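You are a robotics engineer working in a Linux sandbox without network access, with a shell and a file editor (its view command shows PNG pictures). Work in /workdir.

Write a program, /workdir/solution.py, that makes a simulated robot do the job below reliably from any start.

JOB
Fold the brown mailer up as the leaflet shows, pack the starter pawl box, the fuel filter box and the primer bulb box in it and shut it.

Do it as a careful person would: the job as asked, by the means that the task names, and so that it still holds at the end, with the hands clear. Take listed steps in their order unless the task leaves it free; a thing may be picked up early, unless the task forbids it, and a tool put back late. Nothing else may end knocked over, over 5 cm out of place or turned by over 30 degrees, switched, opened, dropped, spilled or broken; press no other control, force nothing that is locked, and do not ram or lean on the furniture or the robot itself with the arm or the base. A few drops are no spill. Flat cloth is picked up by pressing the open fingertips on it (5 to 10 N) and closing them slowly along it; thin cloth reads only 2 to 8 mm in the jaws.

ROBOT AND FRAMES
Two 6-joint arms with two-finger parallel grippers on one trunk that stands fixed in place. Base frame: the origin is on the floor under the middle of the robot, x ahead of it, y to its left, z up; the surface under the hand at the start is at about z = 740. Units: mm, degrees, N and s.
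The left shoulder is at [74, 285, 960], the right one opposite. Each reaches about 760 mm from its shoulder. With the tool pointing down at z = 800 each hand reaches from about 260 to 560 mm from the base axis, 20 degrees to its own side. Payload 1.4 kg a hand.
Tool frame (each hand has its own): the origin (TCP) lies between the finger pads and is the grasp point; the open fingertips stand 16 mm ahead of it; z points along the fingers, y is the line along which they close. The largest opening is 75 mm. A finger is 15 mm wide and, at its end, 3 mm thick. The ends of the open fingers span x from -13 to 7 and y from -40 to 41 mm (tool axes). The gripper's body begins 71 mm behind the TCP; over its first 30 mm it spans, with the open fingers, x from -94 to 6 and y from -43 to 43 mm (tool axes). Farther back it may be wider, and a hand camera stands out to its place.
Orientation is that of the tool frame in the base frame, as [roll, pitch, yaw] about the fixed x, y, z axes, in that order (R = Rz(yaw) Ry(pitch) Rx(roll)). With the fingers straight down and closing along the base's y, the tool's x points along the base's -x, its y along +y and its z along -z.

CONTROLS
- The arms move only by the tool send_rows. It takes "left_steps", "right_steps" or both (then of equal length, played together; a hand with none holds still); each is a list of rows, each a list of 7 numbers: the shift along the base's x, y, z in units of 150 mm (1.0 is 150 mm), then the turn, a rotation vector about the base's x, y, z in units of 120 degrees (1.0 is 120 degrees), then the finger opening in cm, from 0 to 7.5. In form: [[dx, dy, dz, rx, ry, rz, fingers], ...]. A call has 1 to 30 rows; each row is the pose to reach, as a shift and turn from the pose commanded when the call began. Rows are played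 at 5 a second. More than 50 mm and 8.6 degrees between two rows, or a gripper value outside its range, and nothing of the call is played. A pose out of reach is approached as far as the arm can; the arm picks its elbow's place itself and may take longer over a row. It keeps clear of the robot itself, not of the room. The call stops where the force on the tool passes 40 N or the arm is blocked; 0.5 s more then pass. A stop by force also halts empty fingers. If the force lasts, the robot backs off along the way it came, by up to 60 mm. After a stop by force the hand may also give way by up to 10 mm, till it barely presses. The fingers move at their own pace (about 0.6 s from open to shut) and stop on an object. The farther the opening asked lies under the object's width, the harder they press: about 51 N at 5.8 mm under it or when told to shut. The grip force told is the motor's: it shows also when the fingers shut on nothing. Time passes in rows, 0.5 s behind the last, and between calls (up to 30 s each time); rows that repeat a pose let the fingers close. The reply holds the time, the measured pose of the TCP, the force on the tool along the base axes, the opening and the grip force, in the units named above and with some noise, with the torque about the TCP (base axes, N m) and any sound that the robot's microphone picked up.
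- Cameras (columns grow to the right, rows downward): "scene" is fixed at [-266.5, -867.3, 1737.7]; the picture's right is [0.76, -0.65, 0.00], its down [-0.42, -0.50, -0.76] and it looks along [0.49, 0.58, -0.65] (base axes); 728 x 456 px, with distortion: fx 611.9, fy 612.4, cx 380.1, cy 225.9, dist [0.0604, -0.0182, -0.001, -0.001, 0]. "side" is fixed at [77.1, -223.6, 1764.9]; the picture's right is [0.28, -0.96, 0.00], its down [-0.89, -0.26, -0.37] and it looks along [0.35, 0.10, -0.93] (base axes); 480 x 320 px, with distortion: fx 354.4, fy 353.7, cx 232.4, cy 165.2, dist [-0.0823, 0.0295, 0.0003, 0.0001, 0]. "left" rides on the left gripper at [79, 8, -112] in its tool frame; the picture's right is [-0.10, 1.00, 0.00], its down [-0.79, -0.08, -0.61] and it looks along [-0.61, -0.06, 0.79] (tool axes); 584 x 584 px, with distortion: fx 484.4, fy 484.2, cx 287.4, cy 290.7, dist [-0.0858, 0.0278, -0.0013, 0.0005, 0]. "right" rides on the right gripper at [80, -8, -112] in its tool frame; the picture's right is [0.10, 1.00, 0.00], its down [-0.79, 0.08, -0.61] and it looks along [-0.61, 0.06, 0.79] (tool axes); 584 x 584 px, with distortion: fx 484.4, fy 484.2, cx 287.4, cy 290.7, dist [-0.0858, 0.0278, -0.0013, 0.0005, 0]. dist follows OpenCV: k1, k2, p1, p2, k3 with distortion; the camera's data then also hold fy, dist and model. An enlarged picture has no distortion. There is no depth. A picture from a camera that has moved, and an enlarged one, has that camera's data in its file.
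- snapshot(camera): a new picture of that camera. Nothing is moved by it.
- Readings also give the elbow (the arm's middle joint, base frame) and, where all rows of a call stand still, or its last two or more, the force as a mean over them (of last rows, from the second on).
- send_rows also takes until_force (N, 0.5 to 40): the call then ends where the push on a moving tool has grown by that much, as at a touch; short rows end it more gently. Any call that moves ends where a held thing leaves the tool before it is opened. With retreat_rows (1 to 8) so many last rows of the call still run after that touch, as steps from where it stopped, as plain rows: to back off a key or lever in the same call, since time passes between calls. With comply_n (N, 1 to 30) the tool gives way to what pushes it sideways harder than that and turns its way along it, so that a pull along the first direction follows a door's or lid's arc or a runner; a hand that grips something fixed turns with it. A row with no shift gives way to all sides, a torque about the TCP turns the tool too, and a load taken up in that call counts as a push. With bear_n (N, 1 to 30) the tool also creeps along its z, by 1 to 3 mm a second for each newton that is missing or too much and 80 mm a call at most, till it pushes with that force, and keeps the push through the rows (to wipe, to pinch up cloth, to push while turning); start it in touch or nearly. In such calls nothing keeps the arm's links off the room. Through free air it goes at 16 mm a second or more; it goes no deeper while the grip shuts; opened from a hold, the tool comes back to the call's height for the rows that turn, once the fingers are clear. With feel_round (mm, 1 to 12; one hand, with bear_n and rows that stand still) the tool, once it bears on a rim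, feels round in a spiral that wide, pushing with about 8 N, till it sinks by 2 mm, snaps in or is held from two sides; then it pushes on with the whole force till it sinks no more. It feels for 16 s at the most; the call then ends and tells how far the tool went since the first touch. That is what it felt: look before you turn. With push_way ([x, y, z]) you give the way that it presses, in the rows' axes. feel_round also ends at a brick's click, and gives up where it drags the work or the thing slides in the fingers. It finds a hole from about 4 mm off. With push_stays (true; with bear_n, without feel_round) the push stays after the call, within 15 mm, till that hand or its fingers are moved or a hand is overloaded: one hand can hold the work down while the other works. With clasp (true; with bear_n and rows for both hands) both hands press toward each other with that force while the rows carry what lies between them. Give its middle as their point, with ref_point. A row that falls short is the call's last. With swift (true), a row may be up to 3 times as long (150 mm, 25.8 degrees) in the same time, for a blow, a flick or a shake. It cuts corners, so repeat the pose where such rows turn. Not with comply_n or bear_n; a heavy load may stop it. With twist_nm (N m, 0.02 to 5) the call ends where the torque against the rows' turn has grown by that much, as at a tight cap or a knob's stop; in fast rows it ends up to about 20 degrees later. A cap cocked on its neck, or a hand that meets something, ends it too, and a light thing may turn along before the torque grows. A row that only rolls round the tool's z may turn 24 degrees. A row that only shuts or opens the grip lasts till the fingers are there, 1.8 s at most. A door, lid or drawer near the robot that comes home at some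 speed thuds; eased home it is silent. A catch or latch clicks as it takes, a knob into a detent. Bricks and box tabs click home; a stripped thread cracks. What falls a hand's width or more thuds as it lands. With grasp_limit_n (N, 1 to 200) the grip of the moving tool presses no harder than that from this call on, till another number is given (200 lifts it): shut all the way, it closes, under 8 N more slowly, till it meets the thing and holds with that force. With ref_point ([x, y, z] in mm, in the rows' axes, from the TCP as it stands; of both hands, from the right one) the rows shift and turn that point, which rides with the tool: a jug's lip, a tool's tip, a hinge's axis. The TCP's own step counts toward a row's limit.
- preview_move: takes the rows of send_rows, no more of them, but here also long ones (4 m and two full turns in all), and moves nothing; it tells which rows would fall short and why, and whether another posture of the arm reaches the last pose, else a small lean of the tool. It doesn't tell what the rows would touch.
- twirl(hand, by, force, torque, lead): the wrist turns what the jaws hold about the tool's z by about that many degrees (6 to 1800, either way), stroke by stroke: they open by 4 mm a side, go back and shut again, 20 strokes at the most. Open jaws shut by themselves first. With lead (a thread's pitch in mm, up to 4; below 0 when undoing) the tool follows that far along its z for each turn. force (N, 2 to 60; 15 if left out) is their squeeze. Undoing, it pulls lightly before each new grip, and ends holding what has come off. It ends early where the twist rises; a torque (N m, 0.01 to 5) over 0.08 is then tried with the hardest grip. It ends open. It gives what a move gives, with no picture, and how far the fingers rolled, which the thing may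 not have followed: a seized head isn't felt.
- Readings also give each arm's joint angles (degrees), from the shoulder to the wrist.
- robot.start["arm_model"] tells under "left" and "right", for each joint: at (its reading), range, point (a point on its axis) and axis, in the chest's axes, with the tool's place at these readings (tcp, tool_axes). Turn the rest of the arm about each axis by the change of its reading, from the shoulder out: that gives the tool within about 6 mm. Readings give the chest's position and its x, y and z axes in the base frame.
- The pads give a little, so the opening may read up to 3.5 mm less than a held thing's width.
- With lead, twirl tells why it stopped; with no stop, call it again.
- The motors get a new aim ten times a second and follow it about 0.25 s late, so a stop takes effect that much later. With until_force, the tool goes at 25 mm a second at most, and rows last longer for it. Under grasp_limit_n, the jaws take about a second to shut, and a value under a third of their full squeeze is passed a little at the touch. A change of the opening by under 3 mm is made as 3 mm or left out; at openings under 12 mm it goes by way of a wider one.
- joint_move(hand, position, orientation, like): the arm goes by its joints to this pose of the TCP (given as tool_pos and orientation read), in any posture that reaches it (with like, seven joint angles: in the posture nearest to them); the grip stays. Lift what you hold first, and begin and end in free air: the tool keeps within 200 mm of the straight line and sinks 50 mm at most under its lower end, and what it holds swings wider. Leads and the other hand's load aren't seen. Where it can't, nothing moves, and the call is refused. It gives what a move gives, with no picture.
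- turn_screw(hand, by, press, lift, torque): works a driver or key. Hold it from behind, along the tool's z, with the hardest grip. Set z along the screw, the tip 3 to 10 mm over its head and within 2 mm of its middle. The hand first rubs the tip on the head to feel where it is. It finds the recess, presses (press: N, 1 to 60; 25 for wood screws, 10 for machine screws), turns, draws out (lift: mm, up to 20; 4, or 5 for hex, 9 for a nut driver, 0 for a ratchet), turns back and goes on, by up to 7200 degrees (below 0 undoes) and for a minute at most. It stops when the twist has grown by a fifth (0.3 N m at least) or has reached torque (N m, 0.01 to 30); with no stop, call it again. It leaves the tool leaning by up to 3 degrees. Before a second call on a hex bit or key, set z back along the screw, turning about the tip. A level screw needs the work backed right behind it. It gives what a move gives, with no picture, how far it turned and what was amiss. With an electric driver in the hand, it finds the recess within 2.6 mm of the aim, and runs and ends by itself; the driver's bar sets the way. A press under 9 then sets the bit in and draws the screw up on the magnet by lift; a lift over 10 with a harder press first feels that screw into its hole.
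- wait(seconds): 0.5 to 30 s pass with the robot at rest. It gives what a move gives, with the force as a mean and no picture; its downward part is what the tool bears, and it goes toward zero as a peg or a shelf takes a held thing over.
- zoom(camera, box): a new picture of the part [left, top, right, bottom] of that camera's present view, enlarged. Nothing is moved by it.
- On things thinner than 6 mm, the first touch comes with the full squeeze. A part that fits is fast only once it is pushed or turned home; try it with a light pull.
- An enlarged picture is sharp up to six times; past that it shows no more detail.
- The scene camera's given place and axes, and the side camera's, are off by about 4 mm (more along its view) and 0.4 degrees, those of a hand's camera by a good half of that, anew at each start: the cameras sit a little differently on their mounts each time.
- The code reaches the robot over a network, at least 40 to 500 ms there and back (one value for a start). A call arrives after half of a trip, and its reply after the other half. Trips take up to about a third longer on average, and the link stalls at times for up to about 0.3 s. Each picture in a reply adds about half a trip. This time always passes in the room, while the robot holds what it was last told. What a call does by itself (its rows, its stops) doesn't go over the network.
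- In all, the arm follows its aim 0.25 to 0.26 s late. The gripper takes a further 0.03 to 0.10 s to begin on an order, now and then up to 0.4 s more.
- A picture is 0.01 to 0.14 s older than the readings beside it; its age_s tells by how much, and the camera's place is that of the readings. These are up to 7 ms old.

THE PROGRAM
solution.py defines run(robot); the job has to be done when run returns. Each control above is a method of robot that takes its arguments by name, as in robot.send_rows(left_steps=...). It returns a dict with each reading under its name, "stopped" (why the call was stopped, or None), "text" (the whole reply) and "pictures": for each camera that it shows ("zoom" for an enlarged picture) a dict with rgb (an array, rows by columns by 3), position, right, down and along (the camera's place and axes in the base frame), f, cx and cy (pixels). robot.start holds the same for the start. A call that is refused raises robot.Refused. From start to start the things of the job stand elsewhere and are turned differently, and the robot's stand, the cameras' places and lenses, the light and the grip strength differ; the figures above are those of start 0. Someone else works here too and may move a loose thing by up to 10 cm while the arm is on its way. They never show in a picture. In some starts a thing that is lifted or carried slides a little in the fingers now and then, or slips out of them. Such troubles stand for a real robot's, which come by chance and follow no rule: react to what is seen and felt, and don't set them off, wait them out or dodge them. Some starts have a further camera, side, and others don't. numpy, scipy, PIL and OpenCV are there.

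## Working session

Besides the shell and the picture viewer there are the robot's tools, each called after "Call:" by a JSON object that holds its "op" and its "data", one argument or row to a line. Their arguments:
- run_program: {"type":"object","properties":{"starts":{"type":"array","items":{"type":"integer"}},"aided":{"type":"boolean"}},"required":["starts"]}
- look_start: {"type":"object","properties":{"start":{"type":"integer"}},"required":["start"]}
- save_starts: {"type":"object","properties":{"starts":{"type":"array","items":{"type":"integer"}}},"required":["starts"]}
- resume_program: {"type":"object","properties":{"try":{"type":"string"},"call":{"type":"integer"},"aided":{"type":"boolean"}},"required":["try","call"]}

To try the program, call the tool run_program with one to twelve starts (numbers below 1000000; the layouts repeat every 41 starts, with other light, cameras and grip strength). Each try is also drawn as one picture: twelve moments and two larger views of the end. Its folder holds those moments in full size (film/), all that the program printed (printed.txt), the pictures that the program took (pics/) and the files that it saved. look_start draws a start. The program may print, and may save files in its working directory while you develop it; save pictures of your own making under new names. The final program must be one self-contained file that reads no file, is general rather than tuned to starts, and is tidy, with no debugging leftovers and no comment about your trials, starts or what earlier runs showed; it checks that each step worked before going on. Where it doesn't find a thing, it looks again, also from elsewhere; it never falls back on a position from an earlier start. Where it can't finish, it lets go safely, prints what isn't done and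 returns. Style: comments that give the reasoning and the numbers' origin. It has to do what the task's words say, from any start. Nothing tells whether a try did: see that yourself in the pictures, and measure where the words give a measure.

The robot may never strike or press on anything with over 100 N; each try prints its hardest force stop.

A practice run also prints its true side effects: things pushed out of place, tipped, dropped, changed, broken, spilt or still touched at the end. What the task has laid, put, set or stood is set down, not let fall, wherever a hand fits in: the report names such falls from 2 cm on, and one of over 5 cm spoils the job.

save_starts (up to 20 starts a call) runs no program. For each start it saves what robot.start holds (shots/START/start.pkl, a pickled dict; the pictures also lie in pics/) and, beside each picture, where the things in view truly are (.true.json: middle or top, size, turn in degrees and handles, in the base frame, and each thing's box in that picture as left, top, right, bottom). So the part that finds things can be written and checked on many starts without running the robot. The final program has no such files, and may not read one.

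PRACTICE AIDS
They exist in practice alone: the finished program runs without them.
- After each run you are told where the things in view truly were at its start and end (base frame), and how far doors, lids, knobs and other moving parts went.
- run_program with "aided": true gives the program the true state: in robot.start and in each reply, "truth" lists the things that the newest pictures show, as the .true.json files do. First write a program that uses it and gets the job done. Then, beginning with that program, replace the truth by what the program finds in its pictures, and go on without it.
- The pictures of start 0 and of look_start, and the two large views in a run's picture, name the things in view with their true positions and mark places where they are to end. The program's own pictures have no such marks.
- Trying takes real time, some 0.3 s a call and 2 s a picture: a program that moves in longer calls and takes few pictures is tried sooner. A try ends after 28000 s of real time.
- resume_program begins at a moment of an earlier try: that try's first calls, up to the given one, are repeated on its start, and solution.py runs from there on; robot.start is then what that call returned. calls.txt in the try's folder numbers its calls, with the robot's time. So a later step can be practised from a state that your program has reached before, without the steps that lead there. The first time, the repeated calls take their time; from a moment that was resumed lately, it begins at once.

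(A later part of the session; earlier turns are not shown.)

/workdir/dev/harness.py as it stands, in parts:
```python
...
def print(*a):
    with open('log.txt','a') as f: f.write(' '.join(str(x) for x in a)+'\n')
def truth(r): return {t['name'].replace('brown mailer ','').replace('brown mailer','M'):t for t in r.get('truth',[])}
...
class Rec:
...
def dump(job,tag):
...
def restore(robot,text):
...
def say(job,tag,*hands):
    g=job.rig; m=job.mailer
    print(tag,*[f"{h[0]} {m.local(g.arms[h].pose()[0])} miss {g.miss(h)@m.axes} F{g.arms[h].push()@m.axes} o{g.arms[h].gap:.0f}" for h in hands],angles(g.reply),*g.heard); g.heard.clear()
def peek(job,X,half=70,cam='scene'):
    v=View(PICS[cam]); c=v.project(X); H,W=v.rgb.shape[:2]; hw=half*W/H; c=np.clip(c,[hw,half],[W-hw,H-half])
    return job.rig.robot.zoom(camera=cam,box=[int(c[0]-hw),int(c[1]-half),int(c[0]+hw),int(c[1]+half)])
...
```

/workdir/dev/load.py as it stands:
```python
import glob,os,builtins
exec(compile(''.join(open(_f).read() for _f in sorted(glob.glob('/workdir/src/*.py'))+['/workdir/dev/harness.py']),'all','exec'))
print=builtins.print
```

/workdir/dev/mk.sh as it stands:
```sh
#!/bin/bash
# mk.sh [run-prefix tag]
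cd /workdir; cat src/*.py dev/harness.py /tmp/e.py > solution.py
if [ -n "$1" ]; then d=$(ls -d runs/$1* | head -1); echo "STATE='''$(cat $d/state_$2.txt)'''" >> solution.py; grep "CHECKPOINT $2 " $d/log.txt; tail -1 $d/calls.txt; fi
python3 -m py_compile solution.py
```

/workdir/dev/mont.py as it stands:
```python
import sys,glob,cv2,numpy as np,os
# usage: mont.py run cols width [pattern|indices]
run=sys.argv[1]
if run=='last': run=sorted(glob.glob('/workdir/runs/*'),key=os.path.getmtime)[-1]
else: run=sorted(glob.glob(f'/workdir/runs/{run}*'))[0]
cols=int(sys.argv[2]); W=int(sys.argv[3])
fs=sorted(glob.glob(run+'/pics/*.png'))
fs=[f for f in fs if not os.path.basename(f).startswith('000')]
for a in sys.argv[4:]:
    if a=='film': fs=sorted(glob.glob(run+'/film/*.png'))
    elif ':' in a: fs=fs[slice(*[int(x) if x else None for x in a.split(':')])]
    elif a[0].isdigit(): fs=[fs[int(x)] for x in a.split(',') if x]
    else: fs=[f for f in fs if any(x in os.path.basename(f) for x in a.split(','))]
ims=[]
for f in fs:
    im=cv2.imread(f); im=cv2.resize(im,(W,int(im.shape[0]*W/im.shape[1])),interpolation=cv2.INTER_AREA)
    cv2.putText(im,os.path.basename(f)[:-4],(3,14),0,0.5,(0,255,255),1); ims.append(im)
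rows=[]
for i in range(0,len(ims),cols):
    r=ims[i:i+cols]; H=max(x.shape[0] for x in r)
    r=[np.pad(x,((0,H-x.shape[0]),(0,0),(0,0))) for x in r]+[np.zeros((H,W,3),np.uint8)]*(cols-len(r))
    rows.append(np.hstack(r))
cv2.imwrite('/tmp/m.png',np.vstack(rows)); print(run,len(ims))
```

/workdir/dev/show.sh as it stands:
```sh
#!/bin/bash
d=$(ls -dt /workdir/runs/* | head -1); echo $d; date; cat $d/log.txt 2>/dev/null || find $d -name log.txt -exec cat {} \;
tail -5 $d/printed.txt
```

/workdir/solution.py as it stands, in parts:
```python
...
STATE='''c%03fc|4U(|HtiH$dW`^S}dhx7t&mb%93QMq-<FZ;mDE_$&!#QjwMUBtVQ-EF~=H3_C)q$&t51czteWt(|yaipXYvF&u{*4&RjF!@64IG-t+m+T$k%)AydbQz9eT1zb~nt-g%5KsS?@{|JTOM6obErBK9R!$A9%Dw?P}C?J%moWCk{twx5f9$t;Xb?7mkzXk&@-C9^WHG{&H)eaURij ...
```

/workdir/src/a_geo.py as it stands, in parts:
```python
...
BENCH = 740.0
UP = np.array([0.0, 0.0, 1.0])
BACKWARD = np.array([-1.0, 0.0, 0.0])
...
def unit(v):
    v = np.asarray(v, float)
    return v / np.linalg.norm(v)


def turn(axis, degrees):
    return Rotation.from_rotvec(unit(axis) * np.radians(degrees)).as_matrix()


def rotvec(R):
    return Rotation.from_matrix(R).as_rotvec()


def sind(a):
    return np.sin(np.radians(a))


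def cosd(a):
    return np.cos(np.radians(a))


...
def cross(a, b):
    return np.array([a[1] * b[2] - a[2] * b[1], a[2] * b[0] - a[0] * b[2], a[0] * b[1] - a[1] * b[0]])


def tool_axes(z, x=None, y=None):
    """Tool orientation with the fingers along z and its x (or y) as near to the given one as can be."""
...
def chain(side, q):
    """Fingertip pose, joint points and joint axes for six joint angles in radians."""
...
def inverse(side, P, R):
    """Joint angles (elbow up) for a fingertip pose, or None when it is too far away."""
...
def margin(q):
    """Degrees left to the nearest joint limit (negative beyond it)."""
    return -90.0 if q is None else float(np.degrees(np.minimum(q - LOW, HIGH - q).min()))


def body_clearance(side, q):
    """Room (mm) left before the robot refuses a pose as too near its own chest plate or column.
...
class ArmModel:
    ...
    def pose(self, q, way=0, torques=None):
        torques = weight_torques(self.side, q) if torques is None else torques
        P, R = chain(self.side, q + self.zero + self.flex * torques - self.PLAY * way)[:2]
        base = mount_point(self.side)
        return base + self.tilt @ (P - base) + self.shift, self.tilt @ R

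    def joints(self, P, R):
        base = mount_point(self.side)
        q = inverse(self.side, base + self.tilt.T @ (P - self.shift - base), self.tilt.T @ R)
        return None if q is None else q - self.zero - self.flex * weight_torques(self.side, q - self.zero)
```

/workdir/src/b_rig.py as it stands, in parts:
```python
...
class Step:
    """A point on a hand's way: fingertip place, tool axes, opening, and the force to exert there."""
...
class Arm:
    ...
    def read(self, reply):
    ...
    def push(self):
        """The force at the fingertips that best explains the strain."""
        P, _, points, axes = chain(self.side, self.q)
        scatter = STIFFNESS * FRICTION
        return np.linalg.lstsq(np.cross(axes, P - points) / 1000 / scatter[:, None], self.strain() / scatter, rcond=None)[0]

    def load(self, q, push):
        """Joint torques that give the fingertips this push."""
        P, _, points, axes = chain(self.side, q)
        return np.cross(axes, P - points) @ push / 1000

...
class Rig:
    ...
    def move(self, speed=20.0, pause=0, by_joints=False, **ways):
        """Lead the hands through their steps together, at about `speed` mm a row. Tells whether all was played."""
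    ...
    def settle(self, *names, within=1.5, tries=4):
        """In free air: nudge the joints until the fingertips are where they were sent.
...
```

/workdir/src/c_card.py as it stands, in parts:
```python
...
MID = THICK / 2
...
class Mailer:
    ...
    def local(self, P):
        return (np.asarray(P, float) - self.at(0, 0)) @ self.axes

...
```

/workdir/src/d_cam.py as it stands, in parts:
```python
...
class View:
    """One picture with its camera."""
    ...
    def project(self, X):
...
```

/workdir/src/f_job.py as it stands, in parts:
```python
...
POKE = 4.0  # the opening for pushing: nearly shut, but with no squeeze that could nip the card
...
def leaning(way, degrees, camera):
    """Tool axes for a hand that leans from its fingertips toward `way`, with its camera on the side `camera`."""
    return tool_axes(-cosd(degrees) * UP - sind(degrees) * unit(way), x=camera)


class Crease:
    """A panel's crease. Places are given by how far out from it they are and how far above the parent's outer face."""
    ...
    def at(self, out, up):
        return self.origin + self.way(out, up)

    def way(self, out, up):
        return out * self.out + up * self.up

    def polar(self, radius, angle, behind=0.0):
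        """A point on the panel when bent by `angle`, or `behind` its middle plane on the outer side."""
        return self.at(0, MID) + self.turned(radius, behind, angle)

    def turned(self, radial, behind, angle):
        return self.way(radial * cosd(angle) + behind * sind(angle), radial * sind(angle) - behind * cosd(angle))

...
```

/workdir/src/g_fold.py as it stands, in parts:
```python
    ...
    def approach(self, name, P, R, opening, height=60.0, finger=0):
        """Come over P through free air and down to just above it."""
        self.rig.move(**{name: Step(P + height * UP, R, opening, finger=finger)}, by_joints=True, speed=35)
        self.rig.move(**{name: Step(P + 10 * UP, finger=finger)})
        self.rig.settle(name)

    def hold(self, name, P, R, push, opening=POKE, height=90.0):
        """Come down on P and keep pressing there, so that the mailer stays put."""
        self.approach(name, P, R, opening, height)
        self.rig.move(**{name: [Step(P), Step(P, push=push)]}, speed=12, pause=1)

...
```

View /tmp/m.png

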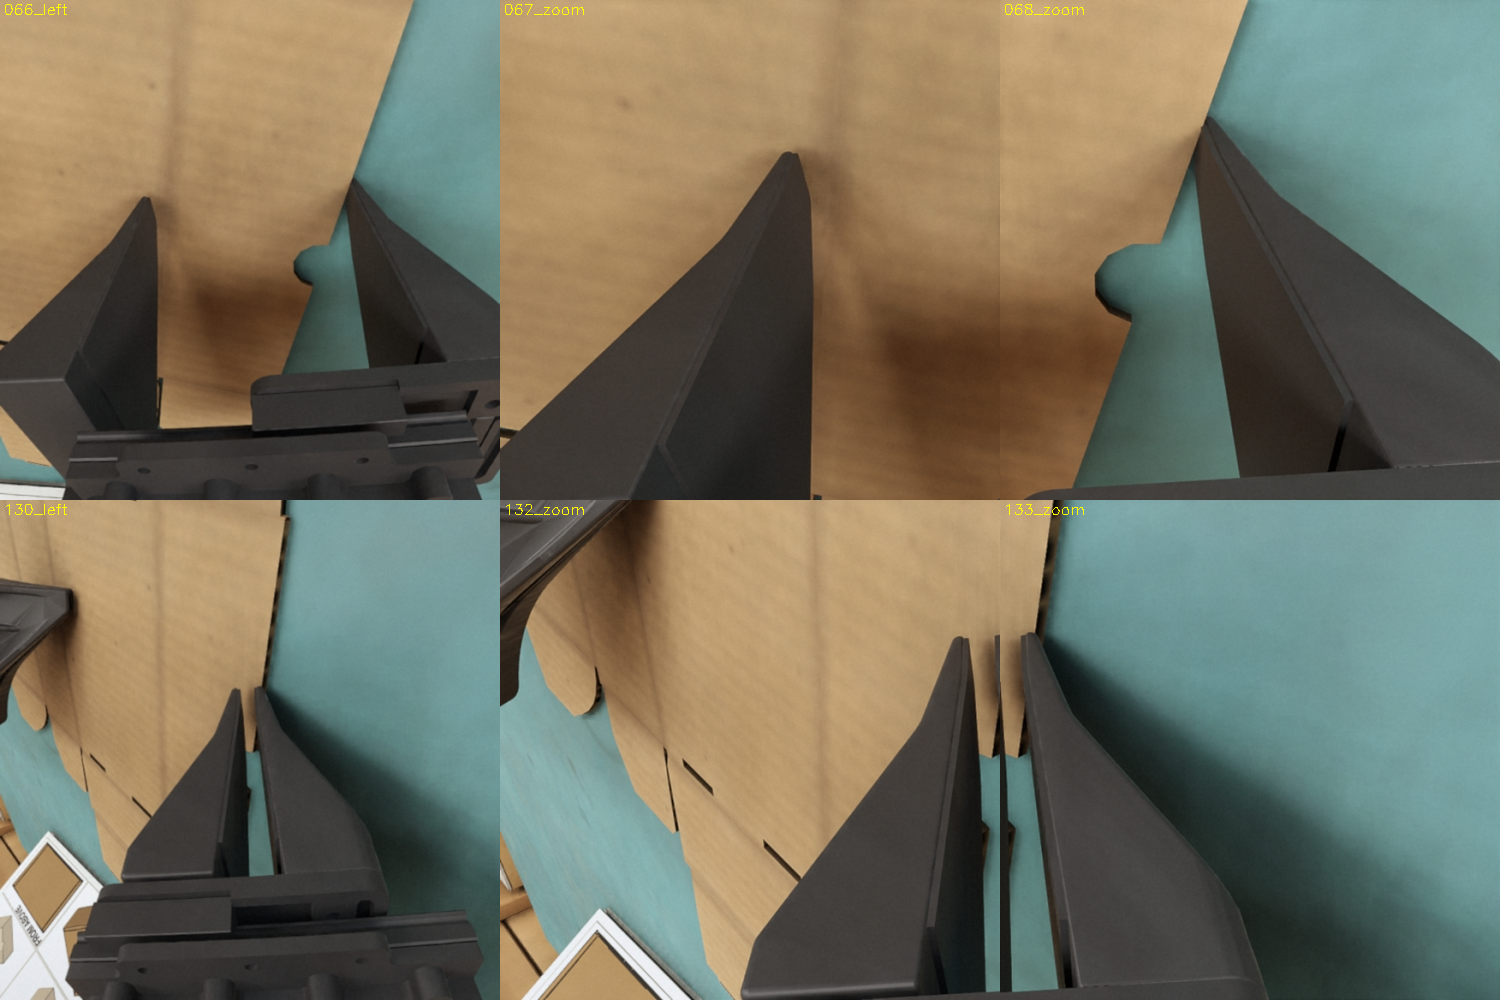

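```bash
cd /workdir; cat > /tmp/e.py <<'E'
PICS={}
def run(robot):
    robot=Rec(robot); j=restore(robot,STATE); g=j.rig; m=j.mailer
    PICS['scene']=robot.snapshot(camera='scene')['pictures']['scene']
    robot.snapshot(camera='side')
    W,H='left','right'; a=g.arms[W]
    c=Crease(m,'front',aside=28)
    Rh=leaning(-c.out,38,-c.out); print(np.degrees(g.arms[H].model.joints(c.at(-68,3),Rh)))
    j.hold(H,c.at(-68,4),Rh,c.way(5,-18),opening=40); say(j,'hold',H); print(g.arms[H].force)
    def tell(tag,f):
        P,R=a.pose(); tip=P+f*a.gap/2*R[:,1]; th=truth(g.reply)['front wall']['now']; F=a.push()
        rad=-F@c.turned(1,0,th); tan=F@c.turned(0,-1,th)
        print(tag,f"th {th:.1f} z-63sin {m.local(tip)[2]-63*sind(th):.2f} r {np.linalg.norm(tip-c.at(0,MID)):.1f} rad {rad:.1f} tan {tan:.1f} ratio {tan/rad:.2f}",truth(g.reply)['M']['centre'])
        return th
    for lean,down,pitch in ((4,4,0),(4,14,0),(4,8,5),(4,8,-5),(2.6,8,0),(6,8,0),(4,8,0)):
        R=turn(c.out,pitch)@leaning(c.out,lean,BACKWARD); f=np.sign(R[:,1]@c.out) if lean<20 else 0
        print('== lean',lean,'down',down,'pitch',pitch)
        j.approach(W,c.at(72,0),R,70 if lean<20 else POKE,30,f)
        g.move(**{W:[Step(c.at(72,0),push=-2*UP,finger=f),Step(c.at(63,0),push=c.way(-5,-2),finger=f),Step(c.at(63,0),push=c.way(-5,-down),finger=f),Step(c.at(63,0),push=c.way(-11,-down),finger=f)]},speed=8,pause=1); tell('edge',f)
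        if down==14: robot.snapshot(camera=H); peek(j,m.at(0,0,80),100)
        g.move(**{W:[Step(c.polar(63,t,1),push=c.turned(-11,-l,t),finger=f) for t,l in ((4,2.5),(9,4.5))]},speed=6)
        if tell('up',f)>2:
          for S in (9.5,8.5,7.5,6.5,5.5,4.5,3.5):
            g.move(**{W:Step(c.polar(63,9,1),push=c.turned(-S,-4.5,9),finger=f)},pause=1)
            if tell(f'  S{S}',f)<2: break
        g.move(**{W:[Step(c.polar(65,9,1)+10*UP,finger=f),Step(c.at(75,30),finger=f)]})
    say(j,'held',H)
    g.move(**{H:[Step(c.at(-68,4)),Step(c.at(-68,20))]}); say(j,'free',H)
    g.move(**{H:Step(c.at(-68,60))}); say(j,'free',H)
E
dev/mk.sh 016 cal
```

```text
CHECKPOINT cal clock 90.5 calls 39
39 91.0 s snapshot
```

Call:
{"op": "resume_program", "data": {
  "try": "016_start2",
  "call": 38,
  "aided": true
}}

```text
start 2: the program ran to its end; ended at 174 s after 61 calls; force stops 0; side effects: none; picture: runs/032_start2/film.png
truly, at the start (base frame, mm): brown mailer middle [376.0, -56.0, 741.0], turned 164.0 degrees; starter pawl box middle [261.0, 216.0, 751.0], turned 105.0 degrees; brown mailer inside top [375.0, -60.0, 743.0], turned 164.0 degrees; fuel filter box middle [390.0, 234.0, 752.0], turned -103.0 degrees; primer bulb box middle [212.0, -384.0, 750.0], turned -133.0 degrees; brown mailer right front ear middle [285.0, 60.0, 741.0], turned to -0.0 degrees (shut 90.0, open 0.0); brown mailer back wall middle [352.0, -141.0, 741.0], turned to -0.0 degrees (shut 90.0, open 0.0); brown mailer lid middle [328.0, -224.0, 741.0], turned to -0.0 degrees (shut 90.0, open 0.0); brown mailer right back ear middle [237.0, -106.0, 741.0], turned to 0.0 degrees (shut 90.0, open 0.0); brown mailer right lid wing middle [222.0, -194.0,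 741.0], turned to 0.0 degrees (shut 90.0, open 0.0); brown mailer front wall middle [400.0, 28.0, 741.0], turned to 0.0 degrees (shut 90.0, open 0.0); brown mailer right outer wall middle [251.0, -20.0, 741.0], turned to -0.0 degrees (shut 90.0, open 0.0); brown mailer tuck flap middle [305.0, -303.0, 741.0], turned to -0.0 degrees (shut 90.0, open 0.0); brown mailer right wall top middle [217.0, -11.0, 741.0], turned to 0.0 degrees (shut 90.0, open 0.0); brown mailer right inner wall middle [185.0, -1.0, 741.0], turned to 0.0 degrees (shut 90.0, open 0.0); brown mailer left lid wing middle [434.0, -255.0, 741.0], turned to 0.0 degrees (shut 90.0, open 0.0)
truly, at the end (base frame, mm): brown mailer middle [375.0, -69.0, 742.0], turned 164.0 degrees; starter pawl box middle [261.0, 216.0, 751.0], turned 105.0 degrees; brown mailer inside top [374.0, -73.0, 743.0], turned 164.0 degrees; fuel filter box middle [390.0, 234.0, 752.0], turned -103.0 degrees; primer bulb box middle [212.0, -384.0, 750.0], turned -133.0 degrees; brown mailer back wall middle [351.0, -154.0, 742.0], turned to 0.0 degrees (shut 90.0, open 0.0); brown mailer front wall middle [399.0, 15.0, 742.0], turned to -0.0 degrees (shut 90.0, open 0.0); brown mailer right back ear middle [236.0, -120.0, 742.0], turned to 0.0 degrees (shut 90.0, open 0.0); brown mailer right outer wall middle [250.0, -33.0, 742.0], turned to 0.0 degrees (shut 90.0, open 0.0); brown mailer right front ear middle [283.0, 47.0, 742.0], turned to 0.0 degrees (shut 90.0, open 0.0); brown mailer left outer wall middle [500.0, -104.0, 742.0], turned to 0.0 degrees (shut 90.0, open 0.0); brown mailer lid middle [328.0, -237.0, 742.0], turned to -0.0 degrees (shut 90.0, open 0.0); brown mailer right wall top middle [217.0, -24.0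, 742.0], turned to -0.0 degrees (shut 90.0, open 0.0); brown mailer left front ear middle [514.0, -18.0, 742.0], turned to 0.0 degrees (shut 90.0, open 0.0); brown mailer right lid wing middle [221.0, -207.0, 742.0], turned to 0.0 degrees (shut 90.0, open 0.0); brown mailer left back ear middle [467.0, -185.0, 742.0], turned to 0.0 degrees (shut 90.0, open 0.0)
truly, parts that move: brown mailer right front ear turns from 90 (shut) to 0 (open) degrees: -0 at the start, -0 to -0 on the way, 0 at the end; brown mailer back wall turns from 90 (shut) to 0 (open) degrees: -0 at the start, -0 to -0 on the way, 0 at the end; brown mailer lid turns from 90 (shut) to 0 (open) degrees: -0 at the start, -0 to -0 on the way, -0 at the end; brown mailer right back ear turns from 90 (shut) to 0 (open) degrees: 0 at the start, 0 to 0 on the way, 0 at the end; brown mailer right lid wing turns from 90 (shut) to 0 (open) degrees: 0 at the start, 0 to 0 on the way, 0 at the end; brown mailer front wall turns from 90 (shut) to 0 (open) degrees: 0 at the start, 0 to 7.2 on the way, -0 at the end; brown mailer right outer wall turns from 90 (shut) to 0 (open) degrees: -0 at the start, -0 to -0 on the way, 0 at the end; brown mailer tuck flap turns from 90 (shut) to 0 (open) degrees: -0 at the start, -0 to -0 on the way, -0 at the end
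solution.py:883: RuntimeWarning: invalid value encountered in scalar divide
  print(tag,f"th {th:.1f} z-63sin {m.local(tip)[2]-63*sind(th):.2f} r {np.linalg.norm(tip-c.at(0,MID)):.1f} rad {rad:.1f} tan {tan:.1f} ratio {tan/rad:.2f}",truth(g.reply)['M']['centre'])
```

```bash
cd /workdir; dev/show.sh | cut -c1-200; python3 dev/mont.py last 2 700 right,zoom
```

```text
/workdir/runs/032_start2
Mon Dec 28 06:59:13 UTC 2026
[ 33.7  27.  136.  -15.5  22.6 -33.5]
hold r [28.4  8.1  8.6] miss [ 0.4 -3.4  4.6] F[  0.1  -4.  -15.3] o40 M[376, -56, 741] 164.0 t0 
[-1.9 -4.9 24.6]
== lean 4 down 4 pitch 0
edge th 0.0 z-63sin -0.08 r 64.4 rad 10.5 tan -3.6 ratio -0.34 [376.0, -56.0, 741.0]
STOP None ['left hand out of reach, approached as far as the arm can: row 6 (row 6: the arm would meet the other arm; short by 4.0 mm and 0.0 degrees)']
up th 6.2 z-63sin 1.20 r 59.2 rad 0.0 tan 0.0 ratio nan [376.0, -56.0, 741.0]
STOP None ['left hand out of reach, approached as far as the arm can: row 1 (row 1: the arm would meet the other arm; short by 31.0 mm and 7.0 degrees)']
  S9.5 th 6.3 z-63sin 1.17 r 59.3 rad 0.0 tan 0.0 ratio nan [376.0, -56.0, 741.0]
STOP None ['left hand out of reach, approached as far as the arm can: row 1 (row 1: the arm would meet the other arm; short by 29.0 mm and 6.0 degrees)']
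  S8.5 th 6.4 z-63sin 1.17 r 59.3 rad 0.0 tan 0.0 ratio nan [376.0, -56.0, 741.0]
STOP None ['left hand out of reach, approached as far as the arm can: row 1 (row 1: the arm would meet the other arm; short by 26.0 mm and 6.0 degrees)']
  S7.5 th 6.5 z-63sin 1.25 r 59.2 rad 0.0 tan 0.0 ratio nan [376.0, -56.0, 741.0]
STOP None ['left hand out of reach, approached as far as the arm can: row 1 (row 1: the arm would meet the other arm; short by 23.0 mm and 5.0 degrees)']
  S6.5 th 6.6 z-63sin 1.25 r 59.3 rad 0.0 tan 0.0 ratio nan [376.0, -56.0, 741.0]
STOP None ['left hand out of reach, approached as far as the arm can: row 1 (row 1: the arm would meet the other arm; short by 21.0 mm and 5.0 degrees)']
  S5.5 th 6.8 z-63sin 1.23 r 59.0 rad 0.0 tan 0.0 ratio nan [376.0, -56.0, 741.0]
STOP None ['left hand out of reach, approached as far as the arm can: row 1 (row 1: the arm would meet the other arm; short by 18.0 mm and 4.0 degrees)']
  S4.5 th 6.9 z-63sin 1.31 r 58.9 rad 0.0 tan 0.0 ratio nan [376.0, -56.0, 741.0]
STOP None ['left hand out of reach, approached as far as the arm can: row 1 (row 1: the arm would meet the other arm; short by 32.0 mm and 7.0 degrees)']
  S3.5 th 7.0 z-63sin 1.31 r 59.0 rad 0.0 tan 0.0 ratio nan [376.0, -56.0, 741.0]
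STOP None ['left hand out of reach, approached as far as the arm can: row 1 (row 1: the arm would meet the other arm; short by 22.0 mm and 1.0 degrees)']
== lean 4 down 14 pitch 0
STOP None ['left hand out of reach, approached as far as the arm can: row 1 (row 1: the arm would meet the other arm; short by 30.0 mm and 2.0 degrees)']
edge th -0.0 z-63sin 4.86 r 10.4 rad 3.0 tan -10.9 ratio -3.68 [376.0, -56.0, 741.0]
STOP None ['left hand out of reach, approached as far as the arm can: row 3 (row 3: the arm would meet the other arm; short by 9.0 mm and 1.0 degrees)']
up th -0.0 z-63sin 3.79 r 11.0 rad 0.0 tan 0.0 ratio nan [376.0, -56.0, 741.0]
STOP None ['left hand out of reach, approached as far as the arm can: row 1 (row 1: the arm would meet the other arm; short by 22.0 mm and 0.0 degrees)']
== lean 4 down 8 pitch 5
edge th -0.0 z-63sin 3.47 r 15.3 rad 3.4 tan -4.5 ratio -1.33 [376.0, -56.0, 741.0]
STOP None ['left hand out of reach, approached as far as the arm can: row 3 (row 3: the arm would meet the other arm; short by 6.0 mm and 1.0 degrees)']
up th -0.0 z-63sin 3.72 r 14.4 rad 0.0 tan 0.0 ratio nan [376.0, -56.0, 741.0]
STOP None ['left hand out of reach, approached as far as the arm can: row 1 (row 1: the arm would meet the other arm; short by 21.0 mm and 1.0 degrees)']
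== lean 4 down 8 pitch -5
STOP None ['left hand out of reach, approached as far as the arm can: row 1 (row 1: the arm would meet the other arm; short by 25.0 mm and 5.0 degrees)']
STOP None ['left hand out of reach, approached as far as the arm can: row 1 (row 1: the arm would meet the other arm; short by 17.0 mm and 1.0 degrees)']
STOP None ['left hand out of reach, approached as far as the arm can: row 2 (row 2: the arm would meet the other arm; short by 8.0 mm and 0.0 degrees)']
edge th -0.0 z-63sin 3.81 r 13.8 rad 0.0 tan 0.0 ratio nan [376.0, -56.0, 741.0]
STOP None ['left hand out of reach, approached as far as the arm can: row 1 (row 1: the arm would meet the other arm; short by 5.0 mm and 1.0 degrees)']
up th -0.0 z-63sin 3.64 r 13.9 rad 0.0 tan 0.0 ratio nan [376.0, -56.0, 741.0]
STOP None ['left hand out of reach, approached as far as the arm can: row 1 (row 1: the arm would meet the other arm; short by 21.0 mm and 1.0 degrees)']
== lean 2.6 down 8 pitch 0
STOP None ['left hand out of reach, approached as far as the arm can: row 1 (row 1: the arm would meet the other arm; short by 35.0 mm and 6.0 degrees)']
STOP None ['left hand out of reach, approached as far as the arm can: row 1 (row 1: the arm would meet the other arm; short by 18.0 mm and 1.0 degrees)']
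STOP None ['left hand out of reach, approached as far as the arm can: row 1 (row 1: the arm would meet the other arm; short by 9.0 mm and 1.0 degrees)']
edge th -0.0 z-63sin 3.64 r 13.7 rad 0.0 tan 0.0 ratio nan [376.0, -56.0, 741.0]
STOP None ['left hand out of reach, approached as far as the arm can: row 1 (row 1: the arm would meet the other arm; short by 5.0 mm and 2.0 degrees)']
up th -0.0 z-63sin 3.64 r 13.7 rad 0.0 tan 0.0 ratio nan [376.0, -56.0, 741.0]
STOP None ['left hand out of reach, approached as far as the arm can: row 1 (row 1: the arm would meet the other arm; short by 21.0 mm and 1.0 degrees)']
== lean 6 down 8 pitch 0
STOP None ['left hand out of reach, approached as far as the arm can: row 1 (row 1: the arm would meet the other arm; short by 36.0 mm and 5.0 degrees)']
STOP None ['left hand out of reach, approached as far as the arm can: row 1 (row 1: the arm would meet the other arm; short by 18.0 mm and 1.0 degrees)']
STOP None ['left hand out of reach, approached as far as the arm can: row 1 (row 1: the arm would meet the other arm; short by 9.0 mm and 1.0 degrees)']
edge th -0.0 z-63sin 3.64 r 13.7 rad 0.0 tan 0.0 ratio nan [376.0, -56.0, 741.0]
STOP None ['left hand out of reach, approached as far as the arm can: row 1 (row 1: the arm would meet the other arm; short by 6.0 mm and 2.0 degrees)']
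up th -0.0 z-63sin 3.64 r 13.7 rad 0.0 tan 0.0 ratio nan [376.0, -56.0, 741.0]
STOP None ['left hand out of reach, approached as far as the arm can: row 1 (row 1: the arm would meet the other arm; short by 21.0 mm and 1.0 degrees)']
== lean 4 down 8 pitch 0
STOP None ['left hand out of reach, approached as far as the arm can: row 1 (row 1: the arm would meet the other arm; short by 35.0 mm and 6.0 degrees)']
STOP None ['left hand out of reach, approached as far as the arm can: row 1 (row 1: the arm would meet the other arm; short by 18.0 mm and 1.0 degrees)']
STOP None ['left hand out of reach, approached as far as the arm can: row 1 (row 1: the arm would meet the other arm; short by 9.0 mm and 1.0 degrees)']
edge th -0.0 z-63sin 3.63 r 13.6 rad 0.0 tan 0.0 ratio nan [376.0, -56.0, 741.0]
STOP None ['left hand out of reach, approached as far as the arm can: row 1 (row 1: the arm would meet the other arm; short by 6.0 mm and 2.0 degrees)']
up th -0.0 z-63sin 3.73 r 13.6 rad 0.0 tan 0.0 ratio nan [376.0, -56.0, 741.0]
STOP None ['left hand out of reach, approached as far as the arm can: row 1 (row 1: the arm would meet the other arm; short by 22.0 mm and 1.0 degrees)']
held r [29.9  7.5  8.6] miss [ 1.9 -4.   4.6] F[ -0.3  -6.5 -21.2] o40 M[376, -56, 741] 164.0 t0 
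free r [27.6 26.8 16.1] miss [-0.4 15.3 -3.9] F[ 0.  -4.6 -6.6] o40 M[375, -67, 742] 164.0 t0 
free r [35.9 46.6 39.9] miss [  7.9  35.1 -20.1] F[ 0.  -4.7 -2. ] o40 M[375, -69, 742] 164.0 t0 
solution.py:883: RuntimeWarning: invalid value encountered in scalar divide
  print(tag,f"th {th:.1f} z-63sin {m.local(tip)[2]-63*sind(th):.2f} r {np.linalg.norm(tip-c.at(0,MID)):.1f} rad {rad:.1f} tan {tan:.1f} ratio {tan/rad:.2f}",truth(g.reply)['M']['centre'])
/workdir/runs/032_start2 2
```

View /tmp/m.png

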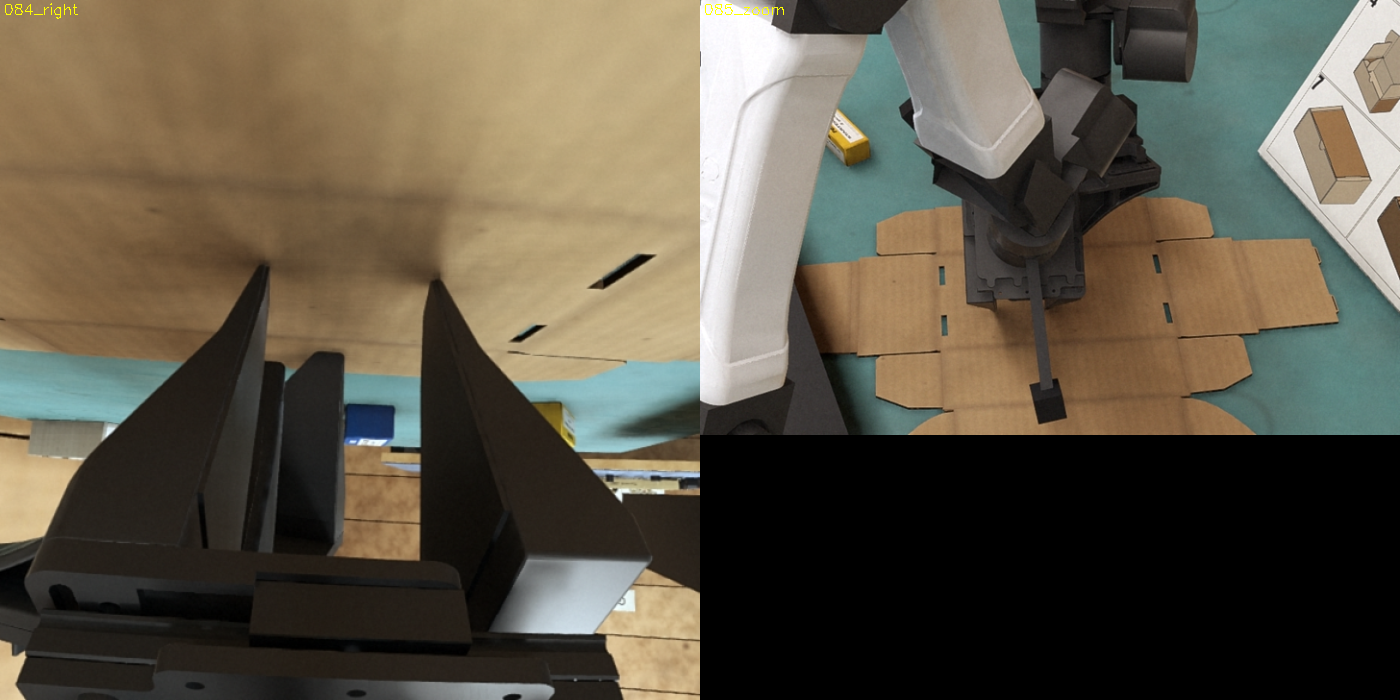

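```bash
cd /workdir; cat > /tmp/e.py <<'E'
def run(robot):
    robot=Rec(robot); j=restore(robot,STATE); g=j.rig
    rnd=np.random.default_rng(1); out=[]
    L,Rr=g.arms['left'],g.arms['right']
    g.move(right=Step([400,-260,BENCH+120],leaning([0,-1,0],20,BACKWARD)),by_joints=True,speed=40)
    P0,R0=chain(-1,Rr.aim)[:2]; T0=P0-16*R0[:,2]
    for k,(lean,az,cam,op) in enumerate(((0,0,0,70),(0,0,0,4),(50,90,0,4),(25,90,0,70),(35,90,80,40),(35,90,-70,40),(30,30,20,30),(70,90,0,4))):
        d=lambda a:[-cosd(a),sind(a),0]
        PL=np.array([400,30.,BENCH+110])
        g.move(left=Step(PL,leaning(d(az),lean,d(cam)),op),by_joints=True,speed=40,pause=1); n=0
        while n<28:
            R=leaning(d(rnd.uniform(-130,10)),rnd.uniform(0,60),d(rnd.uniform(-80,80)*rnd.uniform()))
            x=400+rnd.uniform(-90,70); z=PL[2]+rnd.uniform(-70,70); ys=np.arange(-170,70,8.)
            ok=[(q:=inverse(-1,np.array([x,y,z]),R)) is not None and margin(q)>2 and body_clearance(-1,q)>10 for y in ys]
            if not all(ok): continue
            o=float(rnd.choice([.4,7.0]))
            rows=[[*((np.array([x,y,z])-16*R[:,2]-T0)/150).tolist(),*(np.degrees(rotvec(R@R0.T))/120).tolist(),o] for y in ys]
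            n+=1
            try: t=robot.preview_move(right_steps=rows)['text']
            except robot.Refused as e: t='REF '+str(e)
            out.append((L.aim,L.q,op,R,x,z,ys,o,t))
    pickle.dump(out,open('keep.pkl','wb'))
E
dev/mk.sh 016 cal
```

```text
CHECKPOINT cal clock 90.5 calls 39
39 91.0 s snapshot
```

Call:
{"op": "resume_program", "data": {
  "try": "016_start2",
  "call": 38
}}

```text
start 2: the program ran to its end; ended at 216 s after 234 calls; force stops 0; side effects: none; picture: runs/033_start2/film.png
truly, at the start (base frame, mm): brown mailer middle [376.0, -56.0, 741.0], turned 164.0 degrees; starter pawl box middle [261.0, 216.0, 751.0], turned 105.0 degrees; brown mailer inside top [375.0, -60.0, 743.0], turned 164.0 degrees; fuel filter box middle [390.0, 234.0, 752.0], turned -103.0 degrees; primer bulb box middle [212.0, -384.0, 750.0], turned -133.0 degrees; brown mailer right front ear middle [285.0, 60.0, 741.0], turned to -0.0 degrees (shut 90.0, open 0.0); brown mailer back wall middle [352.0, -141.0, 741.0], turned to -0.0 degrees (shut 90.0, open 0.0); brown mailer lid middle [328.0, -224.0, 741.0], turned to -0.0 degrees (shut 90.0, open 0.0); brown mailer right back ear middle [237.0, -106.0, 741.0], turned to 0.0 degrees (shut 90.0, open 0.0); brown mailer right lid wing middle [222.0, -194.0, 741.0], turned to 0.0 degrees (shut 90.0, open 0.0); brown mailer front wall middle [400.0, 28.0, 741.0], turned to 0.0 degrees (shut 90.0, open 0.0); brown mailer right outer wall middle [251.0, -20.0, 741.0], turned to -0.0 degrees (shut 90.0, open 0.0); brown mailer tuck flap middle [305.0, -303.0, 741.0], turned to -0.0 degrees (shut 90.0, open 0.0); brown mailer right wall top middle [217.0, -11.0, 741.0], turned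 to 0.0 degrees (shut 90.0, open 0.0); brown mailer right inner wall middle [185.0, -1.0, 741.0], turned to 0.0 degrees (shut 90.0, open 0.0); brown mailer left lid wing middle [434.0, -255.0, 741.0], turned to 0.0 degrees (shut 90.0, open 0.0)
truly, at the end (base frame, mm): brown mailer middle [376.0, -56.0, 741.0], turned 164.0 degrees; starter pawl box middle [261.0, 216.0, 751.0], turned 105.0 degrees; brown mailer inside top [375.0, -60.0, 743.0], turned 164.0 degrees; fuel filter box middle [390.0, 234.0, 752.0], turned -103.0 degrees; primer bulb box middle [212.0, -384.0, 750.0], turned -133.0 degrees; brown mailer front wall middle [400.0, 28.0, 741.0], turned to 0.0 degrees (shut 90.0, open 0.0); brown mailer left lid wing middle [434.0, -255.0, 741.0], turned to 0.0 degrees (shut 90.0, open 0.0); brown mailer lid middle [328.0, -224.0, 741.0], turned to -0.0 degrees (shut 90.0, open 0.0); brown mailer right front ear middle [285.0, 60.0, 741.0], turned to -0.0 degrees (shut 90.0, open 0.0); brown mailer tuck flap middle [305.0, -303.0, 741.0], turned to -0.0 degrees (shut 90.0, open 0.0); brown mailer left front ear middle [515.0, -6.0, 741.0], turned to -0.0 degrees (shut 90.0, open 0.0); brown mailer left back ear middle [467.0, -173.0, 741.0], turned to 0.0 degrees (shut 90.0, open 0.0); brown mailer back wall middle [352.0, -141.0, 741.0], turned to -0.0 degrees (shut 90.0, open 0.0); brown mailer right outer wall middle [251.0, -20.0, 741.0], turned to -0.0 degrees (shut 90.0, open 0.0); brown mailer left outer wall middle [501.0, -92.0, 741.0], turned to -0.0 degrees (shut 90.0, open 0.0); brown mailer right wall top middle [217.0, -11.0, 741.0], turned to 0.0 degrees (shut 90.0, open 0.0)
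truly, parts that move: brown mailer right front ear turns from 90 (shut) to 0 (open) degrees: -0 at the start, -0 to -0 on the way, -0 at the end; brown mailer back wall turns from 90 (shut) to 0 (open) degrees: -0 at the start, -0 to -0 on the way, -0 at the end; brown mailer lid turns from 90 (shut) to 0 (open) degrees: -0 at the start, -0 to -0 on the way, -0 at the end; brown mailer right back ear turns from 90 (shut) to 0 (open) degrees: 0 at the start, 0 to 0 on the way, 0 at the end; brown mailer right lid wing turns from 90 (shut) to 0 (open) degrees: 0 at the start, 0 to 0 on the way, 0 at the end; brown mailer front wall turns from 90 (shut) to 0 (open) degrees: 0 at the start, 0 to 0 on the way, 0 at the end; brown mailer right outer wall turns from 90 (shut) to 0 (open) degrees: -0 at the start, -0 to -0 on the way, -0 at the end; brown mailer tuck flap turns from 90 (shut) to 0 (open) degrees: -0 at the start, -0 to -0 on the way, -0 at the end
```

```bash
cd /workdir; dev/show.sh | cut -c1-200; cat > /tmp/k3.py <<'E'
exec(open('dev/load.py').read())
import pickle,re
B,OK=pickle.load(open('/tmp/B.pkl','rb'))
k=pickle.load(open(glob.glob('runs/033*/keep.pkl')[0],'rb'))
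A=[];AO=[]
for aim,q,op,R,x,z,ys,o,t in k:
    m=re.search(r'\(row (\d+): ([^;]*); short by ([\d.]+) mm and ([\d.]+)',t)
    if not m: AO.append((aim,op,inverse(-1,np.array([x,ys[-1],z]),R),o*10)); continue
    r=int(m[1])
    if 'other' not in m[2] or r==1: print('x',r,m[2]); continue
    y=ys[r-1]-float(m[3]); A.append((aim,op,inverse(-1,np.array([x,y,z]),R),o*10))
print(len(A),len(AO))
pickle.dump((A,AO),open('/tmp/A.pkl','wb'))
for a in A[:12]+A[60:70]:
    print(a[1],a[3],chain(1,a[0])[0].round(),chain(-1,a[2])[0].round(),chain(-1,a[2])[1][:,2].round(2).tolist())
E
python3 /tmp/k3.py
```

```text
/workdir/runs/033_start2
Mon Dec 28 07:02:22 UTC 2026
115 109
70 70.0 [395.  25. 849.] [396. -19. 826.] [0.16, 0.52, -0.84]
70 70.0 [395.  25. 849.] [374. -53. 808.] [0.29, 0.1, -0.95]
70 4.0 [395.  25. 849.] [393. -67. 796.] [0.17, 0.23, -0.96]
70 4.0 [395.  25. 849.] [352.   4. 898.] [-0.32, 0.53, -0.78]
70 70.0 [395.  25. 849.] [441. -14. 876.] [0.27, 0.44, -0.86]
70 70.0 [395.  25. 849.] [447. -13. 901.] [-0.17, 0.73, -0.67]
70 4.0 [395.  25. 849.] [413. -77. 881.] [0.47, 0.06, -0.88]
70 4.0 [395.  25. 849.] [370. -87. 824.] [0.06, 0.02, -1.0]
70 70.0 [395.  25. 849.] [352. -61. 839.] [0.16, 0.1, -0.98]
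70 4.0 [395.  25. 849.] [379. -24. 901.] [0.29, 0.26, -0.92]
70 4.0 [395.  25. 849.] [404. -24. 898.] [0.09, 0.42, -0.9]
70 4.0 [395.  25. 849.] [328.  -3. 808.] [0.33, 0.18, -0.93]
70 70.0 [396.  26. 851.] [424.  47. 902.] [0.19, 0.05, -0.98]
70 4.0 [396.  26. 851.] [373.  49. 809.] [0.44, 0.14, -0.89]
70 4.0 [396.  26. 851.] [418.  49. 789.] [0.63, 0.35, -0.69]
70 70.0 [396.  26. 851.] [388. -12. 787.] [0.04, 0.07, -1.0]
70 4.0 [396.  26. 851.] [439.   5. 865.] [0.31, 0.16, -0.94]
40 4.0 [396.  22. 859.] [317. -87. 795.] [0.01, 0.03, -1.0]
40 4.0 [396.  22. 859.] [414.  31. 817.] [0.67, 0.4, -0.63]
40 4.0 [396.  22. 859.] [349. -66. 810.] [0.0, 0.02, -1.0]
40 4.0 [396.  22. 859.] [364. -12. 910.] [0.01, 0.13, -0.99]
40 70.0 [396.  22. 859.] [363. -30. 861.] [0.0, 0.04, -1.0]
```

```bash
cd /workdir; cat > /tmp/e.py <<'E'
PICS={}
def run(robot):
    robot=Rec(robot); j=restore(robot,STATE); g=j.rig
    PICS['scene']=robot.snapshot(camera='scene')['pictures']['scene']; v=View(PICS['scene']); out=[]
    a=g.arms['left']
    for kind in 'yx':
        best=None
        for P in ([380,60,BENCH+40],[420,100,BENCH+60],[350,150,BENCH+60],[450,50,BENCH+60]):
            P=np.array(P,float); d=unit(P+[0,0,50]-v.C)
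            for s in (1,-1):
                for t in range(0,360,15):
                    e=turn(d,t)@unit(cross(d,UP))
                    R=tool_axes(e,y=s*d) if kind=='y' else tool_axes(e,x=s*d)
                    q=a.model.joints(P,R)
                    if q is None or R[2,2]>-.4: continue
                    sc=min(margin(q),body_clearance(1,q),(P+R@[90,0,-139])[2]-BENCH-30)
                    if best is None or sc>best[0]: best=(sc,P,R)
        print(best[0])
        g.move(left=Step(best[1],best[2],40),by_joints=True,speed=35,pause=1); g.settle('left')
        r=peek(j,best[1]-90*best[2][:,2],70); out.append((r['pictures']['zoom'],a.pose(),a.gap))
    pickle.dump(out,open('hand.pkl','wb'))
E
dev/mk.sh 016 cal
```

```text
CHECKPOINT cal clock 90.5 calls 39
39 91.0 s snapshot
```

Call:
{"op": "resume_program", "data": {
  "try": "016_start2",
  "call": 38
}}

```text
start 2: the program ran to its end; ended at 107 s after 9 calls; force stops 0; side effects: none; picture: runs/034_start2/film.png
truly, at the start (base frame, mm): brown mailer middle [376.0, -56.0, 741.0], turned 164.0 degrees; starter pawl box middle [261.0, 216.0, 751.0], turned 105.0 degrees; brown mailer inside top [375.0, -60.0, 743.0], turned 164.0 degrees; fuel filter box middle [390.0, 234.0, 752.0], turned -103.0 degrees; primer bulb box middle [212.0, -384.0, 750.0], turned -133.0 degrees; brown mailer right front ear middle [285.0, 60.0, 741.0], turned to -0.0 degrees (shut 90.0, open 0.0); brown mailer back wall middle [352.0, -141.0, 741.0], turned to -0.0 degrees (shut 90.0, open 0.0); brown mailer lid middle [328.0, -224.0, 741.0], turned to -0.0 degrees (shut 90.0, open 0.0); brown mailer right back ear middle [237.0, -106.0, 741.0], turned to 0.0 degrees (shut 90.0, open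 0.0); brown mailer right lid wing middle [222.0, -194.0, 741.0], turned to 0.0 degrees (shut 90.0, open 0.0); brown mailer front wall middle [400.0, 28.0, 741.0], turned to 0.0 degrees (shut 90.0, open 0.0); brown mailer right outer wall middle [251.0, -20.0, 741.0], turned to -0.0 degrees (shut 90.0, open 0.0); brown mailer tuck flap middle [305.0, -303.0, 741.0], turned to -0.0 degrees (shut 90.0, open 0.0); brown mailer right wall top middle [217.0, -11.0, 741.0], turned to 0.0 degrees (shut 90.0, open 0.0); brown mailer right inner wall middle [185.0, -1.0, 741.0], turned to 0.0 degrees (shut 90.0, open 0.0); brown mailer left lid wing middle [434.0, -255.0, 741.0], turned to 0.0 degrees (shut 90.0, open 0.0)
truly, at the end (base frame, mm): brown mailer middle [376.0, -56.0, 741.0], turned 164.0 degrees; starter pawl box middle [261.0, 216.0, 751.0], turned 105.0 degrees; brown mailer inside top [375.0, -60.0, 743.0], turned 164.0 degrees; fuel filter box middle [390.0, 234.0, 752.0], turned -103.0 degrees; primer bulb box middle [212.0, -384.0, 750.0], turned -133.0 degrees; brown mailer front wall middle [400.0, 28.0, 741.0], turned to 0.0 degrees (shut 90.0, open 0.0); brown mailer left front ear middle [515.0, -6.0, 741.0], turned to -0.0 degrees (shut 90.0, open 0.0); brown mailer right front ear middle [285.0, 60.0, 741.0], turned to -0.0 degrees (shut 90.0, open 0.0); brown mailer left outer wall middle [501.0, -92.0, 741.0], turned to -0.0 degrees (shut 90.0, open 0.0); brown mailer left wall top middle [534.0, -102.0, 741.0], turned to 0.0 degrees (shut 90.0, open 0.0); brown mailer right outer wall middle [251.0, -20.0, 741.0], turned to -0.0 degrees (shut 90.0, open 0.0); brown mailer left inner wall middle [567.0, -111.0, 741.0], turned to 0.0 degrees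 (shut 90.0, open 0.0); brown mailer back wall middle [352.0, -141.0, 741.0], turned to -0.0 degrees (shut 90.0, open 0.0); brown mailer left back ear middle [467.0, -173.0, 741.0], turned to 0.0 degrees (shut 90.0, open 0.0); brown mailer right wall top middle [217.0, -11.0, 741.0], turned to 0.0 degrees (shut 90.0, open 0.0); brown mailer tuck flap middle [305.0, -303.0, 741.0], turned to -0.0 degrees (shut 90.0, open 0.0)
truly, parts that move: brown mailer right front ear turns from 90 (shut) to 0 (open) degrees: -0 at the start, -0 to -0 on the way, -0 at the end; brown mailer back wall turns from 90 (shut) to 0 (open) degrees: -0 at the start, -0 to -0 on the way, -0 at the end; brown mailer lid turns from 90 (shut) to 0 (open) degrees: -0 at the start, -0 to -0 on the way, -0 at the end; brown mailer right back ear turns from 90 (shut) to 0 (open) degrees: 0 at the start, 0 to 0 on the way, 0 at the end; brown mailer right lid wing turns from 90 (shut) to 0 (open) degrees: 0 at the start, 0 to 0 on the way, 0 at the end; brown mailer front wall turns from 90 (shut) to 0 (open) degrees: 0 at the start, 0 to 0 on the way, 0 at the end; brown mailer right outer wall turns from 90 (shut) to 0 (open) degrees: -0 at the start, -0 to -0 on the way, -0 at the end; brown mailer tuck flap turns from 90 (shut) to 0 (open) degrees: -0 at the start, -0 to -0 on the way, -0 at the end
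```

```bash
cd /workdir; dev/show.sh | cut -c1-200; cat > /tmp/h.py <<'E'
exec(open('dev/load.py').read())
import pickle
o=pickle.load(open(glob.glob('runs/034*/hand.pkl')[0],'rb')); ims=[]
for k,(pic,(P,R),gap) in enumerate(o):
    v=View(pic); S=3
    a,z=np.meshgrid(np.arange(-130,130,1/S),np.arange(-250,25,1/S))
    X=P+(a[...,None]*R[:,k])+z[...,None]*R[:,2]
    px=v.project(X).astype(np.float32); im=cv2.remap(v.rgb,px[...,0],px[...,1],cv2.INTER_LINEAR)
    im=(255*(im/255.)**.6).astype(np.uint8)
    for t in range(-120,130,20):
        cv2.line(im,(int((t+130)*S),0),(int((t+130)*S),im.shape[0]),(255,255,0) if t==0 else (255,0,0),1); cv2.putText(im,str(t),(int((t+130)*S)+1,12),0,.4,(255,255,0))
    for t in range(-240,25,20):
        cv2.line(im,(0,int((t+250)*S)),(im.shape[1],int((t+250)*S)),(255,0,0),1); cv2.putText(im,str(t),(0,int((t+250)*S)),0,.4,(255,255,0))
    ims.append(im)
cv2.imwrite('/tmp/m.png',np.hstack(ims)[...,::-1])
E
python3 /tmp/h.py
```

```text
/workdir/runs/034_start2
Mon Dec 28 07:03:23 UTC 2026
52.95052623690708
49.19706008395378
```

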